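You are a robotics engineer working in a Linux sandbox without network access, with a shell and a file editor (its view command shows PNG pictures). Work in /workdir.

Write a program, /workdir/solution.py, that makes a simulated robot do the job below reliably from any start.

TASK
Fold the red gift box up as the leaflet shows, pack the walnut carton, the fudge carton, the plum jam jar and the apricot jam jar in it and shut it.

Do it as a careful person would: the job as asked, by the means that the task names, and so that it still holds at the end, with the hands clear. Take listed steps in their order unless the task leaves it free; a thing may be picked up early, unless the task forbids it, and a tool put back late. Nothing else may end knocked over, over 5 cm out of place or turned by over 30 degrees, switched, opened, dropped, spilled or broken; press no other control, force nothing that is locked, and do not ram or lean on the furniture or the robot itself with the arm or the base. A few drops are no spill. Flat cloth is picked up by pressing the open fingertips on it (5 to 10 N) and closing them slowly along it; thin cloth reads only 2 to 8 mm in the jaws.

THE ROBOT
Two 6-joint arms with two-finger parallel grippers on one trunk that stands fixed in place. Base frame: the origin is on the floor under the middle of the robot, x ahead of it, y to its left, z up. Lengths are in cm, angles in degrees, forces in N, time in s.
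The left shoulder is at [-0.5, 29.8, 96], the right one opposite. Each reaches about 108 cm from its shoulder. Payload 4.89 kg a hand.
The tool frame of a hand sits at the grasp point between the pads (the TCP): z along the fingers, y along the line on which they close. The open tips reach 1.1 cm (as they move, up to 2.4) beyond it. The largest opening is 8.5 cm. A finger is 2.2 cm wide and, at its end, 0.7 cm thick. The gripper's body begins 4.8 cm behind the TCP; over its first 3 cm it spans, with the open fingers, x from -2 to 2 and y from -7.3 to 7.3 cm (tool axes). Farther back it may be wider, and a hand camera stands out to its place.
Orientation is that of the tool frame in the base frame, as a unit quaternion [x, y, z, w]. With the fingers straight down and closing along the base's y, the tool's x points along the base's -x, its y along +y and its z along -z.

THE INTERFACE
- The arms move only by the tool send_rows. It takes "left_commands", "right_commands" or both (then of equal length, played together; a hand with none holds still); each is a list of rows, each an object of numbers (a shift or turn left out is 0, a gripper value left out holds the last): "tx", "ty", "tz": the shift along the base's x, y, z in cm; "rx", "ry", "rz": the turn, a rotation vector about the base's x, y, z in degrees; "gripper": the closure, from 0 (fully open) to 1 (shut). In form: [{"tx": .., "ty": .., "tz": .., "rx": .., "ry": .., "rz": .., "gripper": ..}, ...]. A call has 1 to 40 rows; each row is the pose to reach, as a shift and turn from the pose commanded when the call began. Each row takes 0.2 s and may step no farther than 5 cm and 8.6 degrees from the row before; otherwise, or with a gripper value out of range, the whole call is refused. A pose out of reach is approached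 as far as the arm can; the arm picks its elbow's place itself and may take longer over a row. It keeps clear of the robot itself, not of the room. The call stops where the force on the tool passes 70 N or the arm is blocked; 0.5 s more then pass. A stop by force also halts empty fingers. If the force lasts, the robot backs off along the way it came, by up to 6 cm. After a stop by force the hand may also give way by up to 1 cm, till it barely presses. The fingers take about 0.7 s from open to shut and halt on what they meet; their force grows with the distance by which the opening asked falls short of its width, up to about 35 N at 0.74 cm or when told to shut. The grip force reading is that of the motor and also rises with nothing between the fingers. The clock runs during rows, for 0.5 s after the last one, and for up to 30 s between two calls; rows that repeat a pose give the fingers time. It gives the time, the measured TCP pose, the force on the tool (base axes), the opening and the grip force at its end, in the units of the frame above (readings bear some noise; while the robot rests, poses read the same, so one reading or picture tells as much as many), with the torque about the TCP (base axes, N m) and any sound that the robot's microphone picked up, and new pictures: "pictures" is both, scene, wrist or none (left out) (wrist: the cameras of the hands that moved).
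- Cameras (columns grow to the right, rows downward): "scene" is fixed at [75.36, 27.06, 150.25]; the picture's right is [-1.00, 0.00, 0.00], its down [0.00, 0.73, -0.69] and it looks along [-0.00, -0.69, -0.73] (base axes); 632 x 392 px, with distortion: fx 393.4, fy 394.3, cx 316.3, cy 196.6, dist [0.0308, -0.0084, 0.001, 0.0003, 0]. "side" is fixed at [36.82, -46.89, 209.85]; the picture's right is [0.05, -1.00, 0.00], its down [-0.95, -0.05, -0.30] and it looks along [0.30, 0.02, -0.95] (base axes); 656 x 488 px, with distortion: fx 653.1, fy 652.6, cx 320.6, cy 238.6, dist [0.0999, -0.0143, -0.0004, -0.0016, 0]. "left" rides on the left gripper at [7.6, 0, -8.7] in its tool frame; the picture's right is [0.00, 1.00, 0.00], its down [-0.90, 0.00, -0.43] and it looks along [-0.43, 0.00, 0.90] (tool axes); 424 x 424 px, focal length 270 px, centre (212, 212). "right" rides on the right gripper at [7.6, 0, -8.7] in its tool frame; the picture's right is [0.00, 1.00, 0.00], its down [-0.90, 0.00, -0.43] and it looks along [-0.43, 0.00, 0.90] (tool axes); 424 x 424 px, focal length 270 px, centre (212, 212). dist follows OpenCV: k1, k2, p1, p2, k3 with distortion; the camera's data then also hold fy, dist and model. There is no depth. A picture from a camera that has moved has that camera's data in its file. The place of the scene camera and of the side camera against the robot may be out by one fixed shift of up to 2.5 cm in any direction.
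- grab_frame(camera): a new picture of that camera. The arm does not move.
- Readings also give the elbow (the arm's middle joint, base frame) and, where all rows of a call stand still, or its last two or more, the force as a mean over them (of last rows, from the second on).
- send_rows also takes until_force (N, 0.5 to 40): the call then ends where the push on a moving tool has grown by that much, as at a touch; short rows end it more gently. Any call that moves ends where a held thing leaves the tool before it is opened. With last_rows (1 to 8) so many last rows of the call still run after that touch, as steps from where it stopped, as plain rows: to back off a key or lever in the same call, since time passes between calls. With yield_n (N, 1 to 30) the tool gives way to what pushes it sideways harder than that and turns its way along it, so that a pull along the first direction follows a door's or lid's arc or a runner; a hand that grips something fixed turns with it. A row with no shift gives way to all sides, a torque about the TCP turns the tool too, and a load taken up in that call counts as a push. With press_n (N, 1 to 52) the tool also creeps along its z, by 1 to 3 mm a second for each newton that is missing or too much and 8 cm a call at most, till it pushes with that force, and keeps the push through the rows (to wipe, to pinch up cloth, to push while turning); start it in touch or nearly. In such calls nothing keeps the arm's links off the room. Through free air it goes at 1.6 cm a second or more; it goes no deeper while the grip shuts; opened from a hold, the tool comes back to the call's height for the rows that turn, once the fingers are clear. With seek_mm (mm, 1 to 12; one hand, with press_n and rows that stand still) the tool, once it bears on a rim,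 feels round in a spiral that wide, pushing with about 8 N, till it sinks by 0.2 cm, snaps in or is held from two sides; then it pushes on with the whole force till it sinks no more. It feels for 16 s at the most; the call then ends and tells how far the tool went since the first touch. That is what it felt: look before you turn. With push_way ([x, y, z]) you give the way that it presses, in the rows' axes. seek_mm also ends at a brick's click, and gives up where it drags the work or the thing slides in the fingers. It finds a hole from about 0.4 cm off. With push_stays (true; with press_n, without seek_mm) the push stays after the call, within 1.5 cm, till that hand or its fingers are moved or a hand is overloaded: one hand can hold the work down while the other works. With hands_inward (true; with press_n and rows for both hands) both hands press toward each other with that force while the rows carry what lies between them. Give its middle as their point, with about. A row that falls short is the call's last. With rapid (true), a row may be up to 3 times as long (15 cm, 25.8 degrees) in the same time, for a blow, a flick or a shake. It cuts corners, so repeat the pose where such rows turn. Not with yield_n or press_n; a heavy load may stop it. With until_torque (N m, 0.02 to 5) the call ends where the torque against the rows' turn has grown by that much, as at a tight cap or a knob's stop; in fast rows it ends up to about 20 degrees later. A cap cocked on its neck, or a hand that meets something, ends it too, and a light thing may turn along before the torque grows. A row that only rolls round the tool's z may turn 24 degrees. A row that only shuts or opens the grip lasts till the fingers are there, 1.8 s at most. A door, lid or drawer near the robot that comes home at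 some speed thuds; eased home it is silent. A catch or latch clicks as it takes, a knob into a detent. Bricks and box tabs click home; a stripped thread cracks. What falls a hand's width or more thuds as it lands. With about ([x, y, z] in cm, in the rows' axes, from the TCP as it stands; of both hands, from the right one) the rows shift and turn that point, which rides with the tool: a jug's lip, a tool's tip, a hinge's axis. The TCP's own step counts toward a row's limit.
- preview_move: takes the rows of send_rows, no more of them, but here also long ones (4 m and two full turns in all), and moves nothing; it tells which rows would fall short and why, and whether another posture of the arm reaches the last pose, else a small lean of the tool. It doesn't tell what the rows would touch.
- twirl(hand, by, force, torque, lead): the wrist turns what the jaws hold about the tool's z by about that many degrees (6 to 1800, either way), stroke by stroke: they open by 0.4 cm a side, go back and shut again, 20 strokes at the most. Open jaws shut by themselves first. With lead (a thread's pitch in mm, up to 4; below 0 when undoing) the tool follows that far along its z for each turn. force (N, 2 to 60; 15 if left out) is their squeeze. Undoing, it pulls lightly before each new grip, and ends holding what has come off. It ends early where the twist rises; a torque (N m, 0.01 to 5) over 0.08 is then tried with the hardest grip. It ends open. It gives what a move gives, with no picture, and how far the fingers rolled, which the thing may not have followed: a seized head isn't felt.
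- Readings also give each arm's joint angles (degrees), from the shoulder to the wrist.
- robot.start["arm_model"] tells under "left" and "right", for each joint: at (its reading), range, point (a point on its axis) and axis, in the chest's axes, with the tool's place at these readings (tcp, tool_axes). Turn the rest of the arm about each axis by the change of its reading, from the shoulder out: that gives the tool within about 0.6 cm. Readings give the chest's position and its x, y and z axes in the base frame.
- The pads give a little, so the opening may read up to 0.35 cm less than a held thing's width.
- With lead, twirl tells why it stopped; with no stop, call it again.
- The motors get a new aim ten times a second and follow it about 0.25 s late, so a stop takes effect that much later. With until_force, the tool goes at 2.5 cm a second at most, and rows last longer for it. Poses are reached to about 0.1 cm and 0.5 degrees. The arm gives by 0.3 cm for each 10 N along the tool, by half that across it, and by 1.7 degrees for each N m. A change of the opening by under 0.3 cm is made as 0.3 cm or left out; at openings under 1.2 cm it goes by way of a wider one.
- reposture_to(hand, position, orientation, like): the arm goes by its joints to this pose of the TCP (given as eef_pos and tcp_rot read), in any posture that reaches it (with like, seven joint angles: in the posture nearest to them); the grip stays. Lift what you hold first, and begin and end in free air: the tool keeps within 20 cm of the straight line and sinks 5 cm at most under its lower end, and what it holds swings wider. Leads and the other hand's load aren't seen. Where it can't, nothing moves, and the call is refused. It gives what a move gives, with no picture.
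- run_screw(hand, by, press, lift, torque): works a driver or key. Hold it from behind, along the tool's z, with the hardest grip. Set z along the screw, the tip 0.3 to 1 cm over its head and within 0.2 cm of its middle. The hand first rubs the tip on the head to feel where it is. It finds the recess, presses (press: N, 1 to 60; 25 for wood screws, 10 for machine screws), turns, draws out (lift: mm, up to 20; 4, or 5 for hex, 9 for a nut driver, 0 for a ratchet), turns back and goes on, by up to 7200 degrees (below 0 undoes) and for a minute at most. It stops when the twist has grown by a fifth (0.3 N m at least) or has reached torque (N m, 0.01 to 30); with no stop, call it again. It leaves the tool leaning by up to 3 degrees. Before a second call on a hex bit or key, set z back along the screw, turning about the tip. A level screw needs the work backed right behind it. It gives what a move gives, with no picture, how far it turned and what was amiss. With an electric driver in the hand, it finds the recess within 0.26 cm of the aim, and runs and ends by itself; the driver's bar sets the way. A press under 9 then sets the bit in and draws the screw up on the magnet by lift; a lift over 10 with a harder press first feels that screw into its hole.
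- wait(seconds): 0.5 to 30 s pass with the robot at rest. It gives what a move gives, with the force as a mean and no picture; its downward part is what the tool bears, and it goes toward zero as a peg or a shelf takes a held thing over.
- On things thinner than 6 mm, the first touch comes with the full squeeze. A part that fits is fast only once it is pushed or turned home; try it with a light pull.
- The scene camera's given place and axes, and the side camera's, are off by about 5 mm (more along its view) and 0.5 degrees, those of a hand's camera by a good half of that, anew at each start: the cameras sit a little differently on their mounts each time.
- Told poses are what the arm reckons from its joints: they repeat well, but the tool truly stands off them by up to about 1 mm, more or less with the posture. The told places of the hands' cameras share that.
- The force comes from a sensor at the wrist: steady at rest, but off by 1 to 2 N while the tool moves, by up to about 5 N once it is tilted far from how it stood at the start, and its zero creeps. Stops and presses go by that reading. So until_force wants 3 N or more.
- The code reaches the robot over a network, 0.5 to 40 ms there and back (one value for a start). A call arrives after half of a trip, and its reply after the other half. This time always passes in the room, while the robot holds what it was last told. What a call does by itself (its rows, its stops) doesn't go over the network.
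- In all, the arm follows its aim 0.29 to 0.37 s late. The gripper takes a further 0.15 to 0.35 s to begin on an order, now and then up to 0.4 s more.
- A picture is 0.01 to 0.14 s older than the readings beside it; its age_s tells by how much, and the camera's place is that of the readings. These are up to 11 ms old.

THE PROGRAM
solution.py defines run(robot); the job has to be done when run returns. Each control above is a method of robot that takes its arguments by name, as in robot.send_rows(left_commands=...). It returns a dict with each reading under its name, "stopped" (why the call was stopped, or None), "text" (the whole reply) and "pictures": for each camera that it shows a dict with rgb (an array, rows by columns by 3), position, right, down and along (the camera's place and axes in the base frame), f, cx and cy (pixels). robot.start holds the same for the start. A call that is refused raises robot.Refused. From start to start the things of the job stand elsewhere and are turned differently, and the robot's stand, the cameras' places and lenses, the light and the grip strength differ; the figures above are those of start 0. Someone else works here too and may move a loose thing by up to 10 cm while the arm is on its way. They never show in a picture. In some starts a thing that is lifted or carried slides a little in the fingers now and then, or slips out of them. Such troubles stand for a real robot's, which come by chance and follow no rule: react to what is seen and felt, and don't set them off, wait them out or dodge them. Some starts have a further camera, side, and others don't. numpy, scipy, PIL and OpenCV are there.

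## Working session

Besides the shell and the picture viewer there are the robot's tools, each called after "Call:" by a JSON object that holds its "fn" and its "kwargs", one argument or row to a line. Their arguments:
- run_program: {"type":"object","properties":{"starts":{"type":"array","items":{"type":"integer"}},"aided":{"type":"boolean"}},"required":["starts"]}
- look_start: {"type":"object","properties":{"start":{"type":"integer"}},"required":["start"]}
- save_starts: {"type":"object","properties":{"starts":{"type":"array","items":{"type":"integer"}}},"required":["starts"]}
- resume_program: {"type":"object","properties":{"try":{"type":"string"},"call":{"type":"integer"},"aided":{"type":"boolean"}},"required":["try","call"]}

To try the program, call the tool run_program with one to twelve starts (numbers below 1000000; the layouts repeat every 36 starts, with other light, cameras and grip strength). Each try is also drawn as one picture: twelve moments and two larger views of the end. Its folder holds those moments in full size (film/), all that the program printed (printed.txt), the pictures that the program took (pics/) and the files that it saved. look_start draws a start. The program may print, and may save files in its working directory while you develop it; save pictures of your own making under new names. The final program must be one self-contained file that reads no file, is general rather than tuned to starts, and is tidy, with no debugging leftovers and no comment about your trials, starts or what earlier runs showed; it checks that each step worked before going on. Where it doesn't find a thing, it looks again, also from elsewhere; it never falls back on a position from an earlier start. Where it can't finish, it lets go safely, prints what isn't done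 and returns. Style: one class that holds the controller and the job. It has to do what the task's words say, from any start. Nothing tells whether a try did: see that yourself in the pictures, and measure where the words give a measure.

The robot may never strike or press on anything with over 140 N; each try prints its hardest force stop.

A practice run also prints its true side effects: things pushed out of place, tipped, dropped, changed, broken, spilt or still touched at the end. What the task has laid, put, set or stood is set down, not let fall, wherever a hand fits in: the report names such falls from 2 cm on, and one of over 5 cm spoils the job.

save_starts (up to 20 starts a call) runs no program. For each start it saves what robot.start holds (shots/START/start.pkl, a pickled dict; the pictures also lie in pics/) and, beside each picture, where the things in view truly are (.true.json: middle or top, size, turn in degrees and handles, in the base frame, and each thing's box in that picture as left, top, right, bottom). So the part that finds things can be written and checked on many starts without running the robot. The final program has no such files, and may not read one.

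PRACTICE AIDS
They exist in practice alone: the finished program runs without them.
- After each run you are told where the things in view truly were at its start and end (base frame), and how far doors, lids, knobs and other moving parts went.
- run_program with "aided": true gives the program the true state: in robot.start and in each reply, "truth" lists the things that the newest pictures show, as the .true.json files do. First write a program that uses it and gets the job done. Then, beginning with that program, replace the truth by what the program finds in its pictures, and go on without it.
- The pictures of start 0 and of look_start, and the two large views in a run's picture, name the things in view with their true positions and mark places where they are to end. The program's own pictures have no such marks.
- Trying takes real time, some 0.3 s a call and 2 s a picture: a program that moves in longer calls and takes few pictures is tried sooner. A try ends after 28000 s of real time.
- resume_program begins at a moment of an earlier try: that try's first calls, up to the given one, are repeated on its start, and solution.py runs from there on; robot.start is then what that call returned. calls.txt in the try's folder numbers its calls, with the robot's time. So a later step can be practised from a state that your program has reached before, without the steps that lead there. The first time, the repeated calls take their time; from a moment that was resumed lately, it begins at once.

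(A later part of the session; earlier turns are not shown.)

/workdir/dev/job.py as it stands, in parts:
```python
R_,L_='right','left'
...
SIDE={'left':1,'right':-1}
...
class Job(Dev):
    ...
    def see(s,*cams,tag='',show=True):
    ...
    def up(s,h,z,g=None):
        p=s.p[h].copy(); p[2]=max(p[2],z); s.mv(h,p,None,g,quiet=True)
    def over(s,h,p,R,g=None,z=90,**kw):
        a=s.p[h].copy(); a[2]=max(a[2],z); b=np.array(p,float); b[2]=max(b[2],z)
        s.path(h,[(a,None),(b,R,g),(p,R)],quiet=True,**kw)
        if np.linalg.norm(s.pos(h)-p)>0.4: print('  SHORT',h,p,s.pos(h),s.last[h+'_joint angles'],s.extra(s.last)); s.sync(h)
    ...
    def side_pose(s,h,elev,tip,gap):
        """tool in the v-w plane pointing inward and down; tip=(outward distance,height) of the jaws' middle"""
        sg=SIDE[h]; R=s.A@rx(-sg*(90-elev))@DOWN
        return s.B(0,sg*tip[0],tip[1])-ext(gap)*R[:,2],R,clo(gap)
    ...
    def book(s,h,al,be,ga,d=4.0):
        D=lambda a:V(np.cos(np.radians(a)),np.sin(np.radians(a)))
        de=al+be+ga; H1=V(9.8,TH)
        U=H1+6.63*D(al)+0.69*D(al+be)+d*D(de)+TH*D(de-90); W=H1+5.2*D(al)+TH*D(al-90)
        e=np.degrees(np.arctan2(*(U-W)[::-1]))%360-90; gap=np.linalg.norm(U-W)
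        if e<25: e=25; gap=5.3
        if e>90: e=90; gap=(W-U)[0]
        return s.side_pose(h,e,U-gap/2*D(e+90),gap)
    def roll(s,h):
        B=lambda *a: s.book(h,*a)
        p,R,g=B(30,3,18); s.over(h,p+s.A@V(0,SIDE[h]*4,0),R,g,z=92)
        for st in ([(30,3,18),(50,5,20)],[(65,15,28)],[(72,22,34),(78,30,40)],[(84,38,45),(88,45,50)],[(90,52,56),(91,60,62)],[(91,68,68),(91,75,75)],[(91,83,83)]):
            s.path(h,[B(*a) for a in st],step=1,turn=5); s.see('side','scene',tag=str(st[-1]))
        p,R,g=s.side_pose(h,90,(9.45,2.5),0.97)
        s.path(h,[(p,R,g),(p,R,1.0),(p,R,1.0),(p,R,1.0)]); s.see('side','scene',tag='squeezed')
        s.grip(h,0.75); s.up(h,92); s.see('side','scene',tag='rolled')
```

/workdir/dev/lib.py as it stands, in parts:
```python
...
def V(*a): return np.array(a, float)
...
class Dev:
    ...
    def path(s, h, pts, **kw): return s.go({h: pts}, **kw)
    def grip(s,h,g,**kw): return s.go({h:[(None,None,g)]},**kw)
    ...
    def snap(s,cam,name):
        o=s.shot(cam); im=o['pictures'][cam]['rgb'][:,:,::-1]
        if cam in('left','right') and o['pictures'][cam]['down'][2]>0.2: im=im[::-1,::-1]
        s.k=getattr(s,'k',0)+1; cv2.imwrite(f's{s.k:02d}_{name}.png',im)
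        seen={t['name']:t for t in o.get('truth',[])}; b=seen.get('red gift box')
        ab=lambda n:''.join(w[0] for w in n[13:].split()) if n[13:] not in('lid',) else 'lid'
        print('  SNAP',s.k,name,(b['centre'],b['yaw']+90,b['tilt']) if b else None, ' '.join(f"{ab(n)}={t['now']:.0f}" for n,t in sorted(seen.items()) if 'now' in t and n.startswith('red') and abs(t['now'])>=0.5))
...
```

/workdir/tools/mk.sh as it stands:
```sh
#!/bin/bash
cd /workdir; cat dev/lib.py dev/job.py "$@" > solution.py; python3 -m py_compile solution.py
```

Call:
{"fn": "resume_program", "kwargs": {
  "try": "022_start0",
  "call": 152,
  "aided": true
}}

```text
start 0: the program ran to its end; ended at 361 s after 48 calls; force stops 0; side effects: gift left front ear is still touched; gift left back ear is still touched; gift lid is still touched; gift left dust is still touched; picture: runs/023_start0/film.png
truly, at the start (base frame, cm): red gift box middle [74.7, -34.1, 74.1], turned -83.0 degrees; walnut carton middle [88.1, -9.5, 75.1], turned -63.0 degrees; red gift box inside top [75.1, -34.0, 74.3], turned -83.0 degrees; fudge carton middle [88.9, -53.5, 75.1], turned -94.0 degrees; plum jam jar middle [70.1, -4.7, 76.0], turned -65.0 degrees; apricot jam jar middle [82.2, -64.0, 76.0], turned -72.0 degrees; jar lid middle [72.5, 12.0, 75.3], turned 0.0 degrees; red gift box right front ear middle [67.0, -47.4, 74.1], turned to -0.0 degrees (shut 90.0, open 0.0); red gift box left inner wall middle [72.0, -13.9, 74.1], turned to 0.0 degrees (shut 90.0, open 0.0); red gift box left wall top middle [72.5, -17.4, 74.1], turned to 0.0 degrees (shut 90.0, open 0.0); red gift box left front ear middle [63.8, -23.1, 74.1], turned to -0.0 degrees (shut 90.0, open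 0.0); red gift box front wall middle [65.3, -35.3, 74.1], turned to 0.0 degrees (shut 90.0, open 0.0); red gift box right wall top middle [76.9, -50.7, 74.1], turned to 0.0 degrees (shut 90.0, open 0.0); red gift box right outer wall middle [76.4, -47.1, 74.1], turned to 0.0 degrees (shut 90.0, open 0.0); red gift box right inner wall middle [77.3, -54.3, 74.1], turned to 0.0 degrees (shut 90.0, open 0.0); red gift box left outer wall middle [73.0, -21.0, 74.1], turned to 0.0 degrees (shut 90.0, open 0.0)
truly, at the end (base frame, cm): red gift box middle [68.5, -23.6, 74.4], turned -91.0 degrees; walnut carton middle [84.0, -65.0, 75.1], turned -90.0 degrees; red gift box inside top [68.9, -23.6, 74.6], turned -91.0 degrees; fudge carton middle [89.5, -55.1, 75.1], turned -94.0 degrees; plum jam jar middle [68.0, -67.0, 76.0], turned -65.0 degrees; apricot jam jar middle [68.0, -79.0, 76.0], turned -72.0 degrees; red gift box left front ear middle [65.3, -13.8, 77.3], turned to 87.3 degrees (shut 90.0, open 0.0); red gift box left back ear middle [72.1, -14.0, 77.3], turned to 87.7 degrees (shut 90.0, open 0.0); red gift box left outer wall middle [68.7, -11.3, 76.3], turned to 42.6 degrees (shut 90.0, open 0.0); red gift box left wall top middle [68.8, -8.5, 78.7], turned to 1.1 degrees (shut 90.0, open 0.0); red gift box left inner wall middle [68.8, -6.5, 81.7], turned to 15.5 degrees (shut 90.0, open 0.0); red gift box right lid wing middle [75.1, -34.5, 87.3], turned to 0.1 degrees (shut 90.0, open 0.0); red gift box left lid wing middle [75.6, -12.2, 86.7], turned to -1.5 degrees (shut 90.0, open 0.0); red gift box right inner wall middle [68.3, -34.2, 82.5], turned to 36.6 degrees (shut 90.0, open 0.0); red gift box front wall middle [62.4, -23.4, 77.7], turned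 to 91.0 degrees (shut 90.0, open 0.0); red gift box back wall middle [74.6, -23.6, 77.7], turned to 90.2 degrees (shut 90.0, open 0.0)
truly, parts that move: red gift box right front ear turns from 90 (shut) to 0 (open) degrees: -0 at the start, -0 to 102.1 on the way, 89.5 at the end; red gift box left inner wall turns from 90 (shut) to 0 (open) degrees: 0 at the start, 0 to 28.2 on the way, 15.5 at the end; red gift box left wall top turns from 90 (shut) to 0 (open) degrees: 0 at the start, 0 to 7.9 on the way, 1.1 at the end; red gift box left front ear turns from 90 (shut) to 0 (open) degrees: -0 at the start, -0 to 102.1 on the way, 87.3 at the end; red gift box front wall turns from 90 (shut) to 0 (open) degrees: 0 at the start, 0 to 91 on the way, 91 at the end; red gift box right wall top turns from 90 (shut) to 0 (open) degrees: 0 at the start, -0.1 to 99.3 on the way, 55.6 at the end; red gift box right outer wall turns from 90 (shut) to 0 (open) degrees: 0 at the start, 0 to 97.3 on the way, 89.1 at the end; red gift box right inner wall turns from 90 (shut) to 0 (open) degrees: 0 at the start, 0 to 67 on the way, 36.6 at the end
80.47] err=[-0.06  0.04  0.07] F=[-0.3  1.   2. ] gap=0.28  
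 SEE front up #8 ([68.6, -23.4, 74.2], -1.0, 0) fw=87 lbe=62 lfe=82 liw=16 low=42 rbe=63 rfe=82 riw=16 row=42
#10 t=331.1 l: p=[ 68.51 -13.85  82.09] err=[-0.03  0.05  0.44] F=[4.1 1.4 5.8] gap=7.08  
 SEE dragged #12 ([68.5, -23.4, 74.2], 0.0, 0) fw=87 lbe=86 lfe=83 liw=16 low=41 rbe=81 rfe=82 row=39
#13 t=333.2 l: p=[ 68.51 -13.93  81.94] err=[0. 0. 0.] F=[-1.5  4.4 21.2] gap=7.2  
 SEE pressed #15 ([68.5, -23.4, 74.2], -1.0, 0) fw=88 lbe=87 lfe=85 liw=16 low=42 rbe=82 rfe=83 row=35
 SEE released #19 ([68.5, -23.4, 74.1], -1.0, 0) bw=88 fw=89 lbe=87 lfe=85 liw=16 low=42 lid=-2
#21 t=343.2 r: p=[ 68.05 -42.    82.14] err=[-0.13 -0.    0.07] F=[2.  2.8 0.2] gap=5.28  
 SEE (50, 5, 20) #23 ([68.5, -23.4, 74.1], -1.0, 0) lbe=87 lfe=85 liw=16 low=42 rbe=86 rfe=87 riw=16 row=55
#24 t=345.1 r: p=[ 68.15 -38.02  83.16] err=[-0.1  -0.03  0.03] F=[1.8 2.1 0.5] gap=5.28  
 SEE (65, 15, 28) #26 ([68.5, -23.4, 74.2], -1.0, 0) lbe=87 lfe=86 liw=16 low=42 rbe=88 rfe=88 riw=16 row=76
#27 t=347.0 r: p=[ 68.26 -34.36  82.78] err=[-0.05 -0.05  0.19] F=[ 1.8 -0.6  1.6] gap=5.32  
 SEE (78, 30, 40) #29 ([68.5, -23.4, 74.2], -1.0, 0) lbe=87 lfe=86 liw=16 low=42 rbe=90 rfe=90 riw=32 row=90 rwt=12
#30 t=349.2 r: p=[ 68.28 -32.06  82.37] err=[-0.07 -0.02  0.15] F=[-0.5 -0.5  2.6] gap=4.92  
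 SEE (88, 45, 50) #32 ([68.5, -23.4, 74.1], -1.0, 0) lbe=88 lfe=86 liw=16 low=42 rbe=90 rfe=90 riw=38 row=90 rwt=51
#33 t=351.0 r: p=[ 68.33 -31.28  81.48] err=[-0.03 -0.13  0.21] F=[-2.1 -4.3  4.3] gap=4.24  
 SEE (91, 60, 62) #35 ([68.5, -23.4, 74.1], -1.0, 0) lbe=88 lfe=86 liw=16 low=42 rbe=90 rfe=90 riw=38 row=90 rwt=79
#36 t=352.9 r: p=[ 68.35 -31.89  80.14] err=[-0.   -0.09  0.26] F=[-0.2 -4.3  5.7] gap=2.96  
 SEE (91, 75, 75) #38 ([68.5, -23.4, 74.1], -1.0, 0) lbe=88 lfe=86 liw=16 low=42 rbe=90 rfe=90 riw=45 row=90 rwt=99
#39 t=354.6 r: p=[ 68.35 -32.32  79.82] err=[ 0.01 -0.02  0.41] F=[-0.7 -2.7  8. ] gap=2.12  
 SEE (91, 83, 83) #41 ([68.5, -23.4, 74.1], -1.0, 0) lbe=88 lfe=86 liw=16 low=42 rbe=90 rfe=90 riw=60 row=90 rwt=99
#42 t=357.1 r: p=[ 68.35 -32.52  79.8 ] err=[0.01 0.33 0.85] F=[-1.2  8.1 16.6] gap=2.0  
 SEE squeezed #44 ([68.5, -23.4, 74.1], -1.0, 0) lbe=88 lfe=86 liw=16 low=42 rbe=90 rfe=90 riw=66 row=89 rwt=96
#45 t=359.6 r: p=[ 68.32 -32.47  79.76] err=[-0.02  0.38  0.81] F=[-0.2  2.8 -0.3] gap=2.16  
 SEE rolled #48 ([68.5, -23.6, 74.4], -1.0, 2) bw=90 fw=91 lbe=88 lfe=87 liw=16 llw=-2 low=43 riw=37 rwt=56
```

```bash
cd /workdir
python3 - <<'E'
s=open('dev/job.py').read()
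i=s.index("    def roll(s,h):")
s=s[:i]+'''    def roll(s,h):
        B=lambda *a: s.book(h,*a)
        p,R,g=B(30,3,18); s.over(h,p+s.A@V(0,SIDE[h]*4,0),R,g,z=92)
        for st in ([(30,3,18,4),(50,5,20,4.5),(65,15,28,5.2),(72,22,34,5.5),(78,30,40,5.6)],[(84,35,48,5.6),(88,40,55,5.6)],[(90,47,61,5.6),(91,54,68,5.6)],[(91,61,75,5.6),(91,68,82,5.5)],[(91,74,90,5.3)],[(91,78,96,5.0)]):
            s.path(h,[B(*a) for a in st],step=1,turn=5); s.see('side',tag=str(st[-1]))
        p,R,g=s.side_pose(h,90,(9.45,2.2),0.97)
        s.path(h,[(p,R,g),(p,R,1.0),(p,R,1.0),(p,R,1.0)]); s.see('side',tag='squeezed'); s.snap(L_,'l'); s.snap(R_,'r')
        s.grip(h,0.75); s.up(h,92); s.see('side','scene',tag='rolled')
'''
open('dev/job.py','w').write(s)
E
cat > dev/e14.py <<'E'
def run(robot):
    d=Job(robot); d.see('side','scene',show=False)
    d.roll(R_)
E
tools/mk.sh dev/e14.py; sed -n 168,173p runs/023_start0/calls.txt
```

```text
168 334.9 s send_rows
169 336.1 s send_rows
170 336.2 s grab_frame
171 336.2 s grab_frame
172 340.8 s send_rows
173 343.2 s send_rows
```

Call:
{"fn": "resume_program", "kwargs": {
  "try": "023_start0",
  "call": 170,
  "aided": true
}}

```text
start 0: the program ran to its end; ended at 362 s after 25 calls; force stops 0; side effects: gift left front ear is still touched; gift left back ear is still touched; gift lid is still touched; gift left dust is still touched; picture: runs/024_start0/film.png
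truly, at the start (base frame, cm): red gift box middle [74.7, -34.1, 74.1], turned -83.0 degrees; walnut carton middle [88.1, -9.5, 75.1], turned -63.0 degrees; red gift box inside top [75.1, -34.0, 74.3], turned -83.0 degrees; fudge carton middle [88.9, -53.5, 75.1], turned -94.0 degrees; plum jam jar middle [70.1, -4.7, 76.0], turned -65.0 degrees; apricot jam jar middle [82.2, -64.0, 76.0], turned -72.0 degrees; jar lid middle [72.5, 12.0, 75.3], turned 0.0 degrees; red gift box right front ear middle [67.0, -47.4, 74.1], turned to -0.0 degrees (shut 90.0, open 0.0); red gift box left inner wall middle [72.0, -13.9, 74.1], turned to 0.0 degrees (shut 90.0, open 0.0); red gift box left wall top middle [72.5, -17.4, 74.1], turned to 0.0 degrees (shut 90.0, open 0.0); red gift box left front ear middle [63.8, -23.1, 74.1], turned to -0.0 degrees (shut 90.0, open 0.0); red gift box front wall middle [65.3, -35.3, 74.1], turned to 0.0 degrees (shut 90.0, open 0.0); red gift box right wall top middle [76.9, -50.7, 74.1], turned to 0.0 degrees (shut 90.0, open 0.0); red gift box right outer wall middle [76.4, -47.1, 74.1], turned to 0.0 degrees (shut 90.0, open 0.0); red gift box right inner wall middle [77.3, -54.3, 74.1], turned to 0.0 degrees (shut 90.0, open 0.0); red gift box left outer wall middle [73.0, -21.0, 74.1], turned to 0.0 degrees (shut 90.0, open 0.0)
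truly, at the end (base frame, cm): red gift box middle [68.5, -23.3, 74.1], turned -91.0 degrees; walnut carton middle [84.0, -65.0, 75.1], turned -90.0 degrees; red gift box inside top [68.9, -23.3, 74.3], turned -91.0 degrees; fudge carton middle [89.5, -55.1, 75.1], turned -94.0 degrees; plum jam jar middle [68.0, -67.0, 76.0], turned -65.0 degrees; apricot jam jar middle [68.0, -79.0, 76.0], turned -72.0 degrees; red gift box left front ear middle [65.4, -13.6, 77.3], turned to 88.2 degrees (shut 90.0, open 0.0); red gift box left back ear middle [72.1, -13.8, 77.3], turned to 90.0 degrees (shut 90.0, open 0.0); red gift box left outer wall middle [68.8, -11.0, 76.4], turned to 42.7 degrees (shut 90.0, open 0.0); red gift box left wall top middle [68.8, -8.3, 78.9], turned to 1.1 degrees (shut 90.0, open 0.0); red gift box left inner wall middle [68.8, -6.4, 81.9], turned to 15.5 degrees (shut 90.0, open 0.0); red gift box right lid wing middle [75.1, -34.5, 86.8], turned to 0.1 degrees (shut 90.0, open 0.0); red gift box left lid wing middle [75.6, -12.2, 86.8], turned to -1.5 degrees (shut 90.0, open 0.0); red gift box right wall top middle [68.4, -32.8, 80.8], turned to 75.2 degrees (shut 90.0, open 0.0); red gift box front wall middle [62.5, -23.2, 77.4], turned to 91.2 degrees (shut 90.0, open 0.0); red gift box back wall middle [74.7, -23.4, 77.5], turned to 90.2 degrees (shut 90.0, open 0.0)
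truly, parts that move: red gift box right front ear turns from 90 (shut) to 0 (open) degrees: -0 at the start, -0 to 90 on the way, 89.6 at the end; red gift box left inner wall turns from 90 (shut) to 0 (open) degrees: 0 at the start, 0 to 15.6 on the way, 15.5 at the end; red gift box left wall top turns from 90 (shut) to 0 (open) degrees: 0 at the start, 0 to 1.1 on the way, 1.1 at the end; red gift box left front ear turns from 90 (shut) to 0 (open) degrees: -0 at the start, -0 to 88.3 on the way, 88.2 at the end; red gift box front wall turns from 90 (shut) to 0 (open) degrees: 0 at the start, 0 to 91.2 on the way, 91.2 at the end; red gift box right wall top turns from 90 (shut) to 0 (open) degrees: 0 at the start, 0 to 99.1 on the way, 75.2 at the end; red gift box right outer wall turns from 90 (shut) to 0 (open) degrees: 0 at the start, 0 to 90.4 on the way, 89.8 at the end; red gift box right inner wall turns from 90 (shut) to 0 (open) degrees: 0 at the start, 0 to 109.3 on the way, 104.5 at the end
#4 t=345.7 r: p=[ 68.4  -33.35  82.98] err=[ 0.07 -0.1   0.11] F=[1.9 0.1 1.9] gap=7.0  
 SEE (78, 30, 40, 5.6) #5 ([68.5, -23.4, 74.1], -1.0, 0) lbe=87 lfe=86 liw=16 low=42 rbe=90 rfe=90 riw=35 row=90 rwt=13
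#6 t=347.9 r: p=[ 68.46 -30.99  82.12] err=[ 0.09 -0.01  0.15] F=[ 0.3 -0.4  2.1] gap=6.44  
 SEE (88, 40, 55, 5.6) #7 ([68.5, -23.4, 74.1], -1.0, 0) lbe=88 lfe=86 liw=16 low=42 rbe=90 rfe=90 riw=42 row=90 rwt=48
  ( stopped in row 5 (right hand): the held thing left the tool; the commanded pose is now the measured one )
#9 t=350.9 r: p=[ 68.42 -30.63  80.43] err=[ 0.04 -0.13  0.2 ] F=[ 0.3 -2.8  3.6] gap=5.56  
 SEE (91, 54, 68, 5.6) #10 ([68.5, -23.4, 74.1], -1.0, 0) lbe=88 lfe=86 liw=16 low=42 rbe=90 rfe=90 riw=41 row=90 rwt=77
  ( stopped in row 3 (right hand): the held thing left the tool; the commanded pose is now the measured one )
#12 t=353.2 r: p=[ 68.35 -31.42  78.65] err=[-0.01  0.03  0.07] F=[0.9 0.4 1.9] gap=3.6  
 SEE (91, 68, 82, 5.5) #13 ([68.5, -23.2, 74.1], -1.0, 0) lbe=90 lfe=88 liw=16 low=43 rbe=90 rfe=90 riw=49 row=90 rwt=99
#14 t=355.0 r: p=[ 68.34 -31.93  78.34] err=[-0.01 -0.05  0.07] F=[ 0.7 -2.   1.8] gap=2.6  
 SEE (91, 74, 90, 5.3) #15 ([68.5, -23.2, 74.1], -1.0, 0) lbe=90 lfe=88 liw=16 low=43 rbe=90 rfe=90 riw=62 row=90 rwt=98
#16 t=356.7 r: p=[ 68.32 -32.35  78.53] err=[-0.02 -0.01  0.16] F=[-2.1 -0.4  4.4] gap=1.92  
 SEE (91, 78, 96, 5.0) #17 ([68.5, -23.3, 74.1], -1.0, 0) lbe=90 lfe=88 liw=16 low=43 rbe=90 rfe=90 riw=87 row=89 rwt=81
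#18 t=358.7 r: p=[ 68.36 -32.77  78.6 ] err=[ 0.02 -0.02 -0.05] F=[-1.2 -2.  -0.5] gap=0.92  
 SEE squeezed #19 ([68.5, -23.3, 74.2], -1.0, 0) lbe=90 lfe=88 liw=16 low=43 rbe=90 rfe=90 riw=109 row=90 rwt=71
  SNAP 1 l ([68.5, -23.3, 74.2], -1.0, 0) lbe=90 lfe=88 liw=16 low=43 lwt=1 rbe=90 rfe=90 riw=109 row=90 rwt=71
  SNAP 2 r ([68.5, -23.3, 74.2], -1.0, 0) lbe=90 lfe=88 liw=16 low=43 lwt=1 rbe=90 rfe=90 riw=109 row=90 rwt=71
#22 t=360.1 r: p=[ 68.33 -32.76  78.65] err=[-0.01 -0.01  0.  ] F=[-0.3  0.3 -0.3] gap=2.12  
 SEE rolled #25 ([68.5, -23.3, 74.1], -1.0, 0) bw=90 fw=91 lbe=90 lfe=88 liw=16 llw=-2 low=43 rwt=75
```

```bash
cd /workdir; ls; ls dev tools runs
```

```text
__pycache__
dev
pics
runs
shots
solution.py
start0
tools
view
dev:
e1.py
e10.py
e11.py
e12.py
e13.py
e14.py
e2.py
e3.py
e4.py
e5.py
e6.py
e7.py
e8.py
e9.py
job.py
lib.py

runs:
003_start0
004_start0
005_start0
006_start0
007_start0
008_start0
009_start0
010_start0
011_start0
012_start0
013_start0
014_start0
015_start0
016_start0
017_start0
018_start0
019_start0
020_start0
021_start0
022_start0
023_start0
024_start0

tools:
geo.py
kin.py
mk.sh
mont.py
rect.py
sn.sh
summ.py
```

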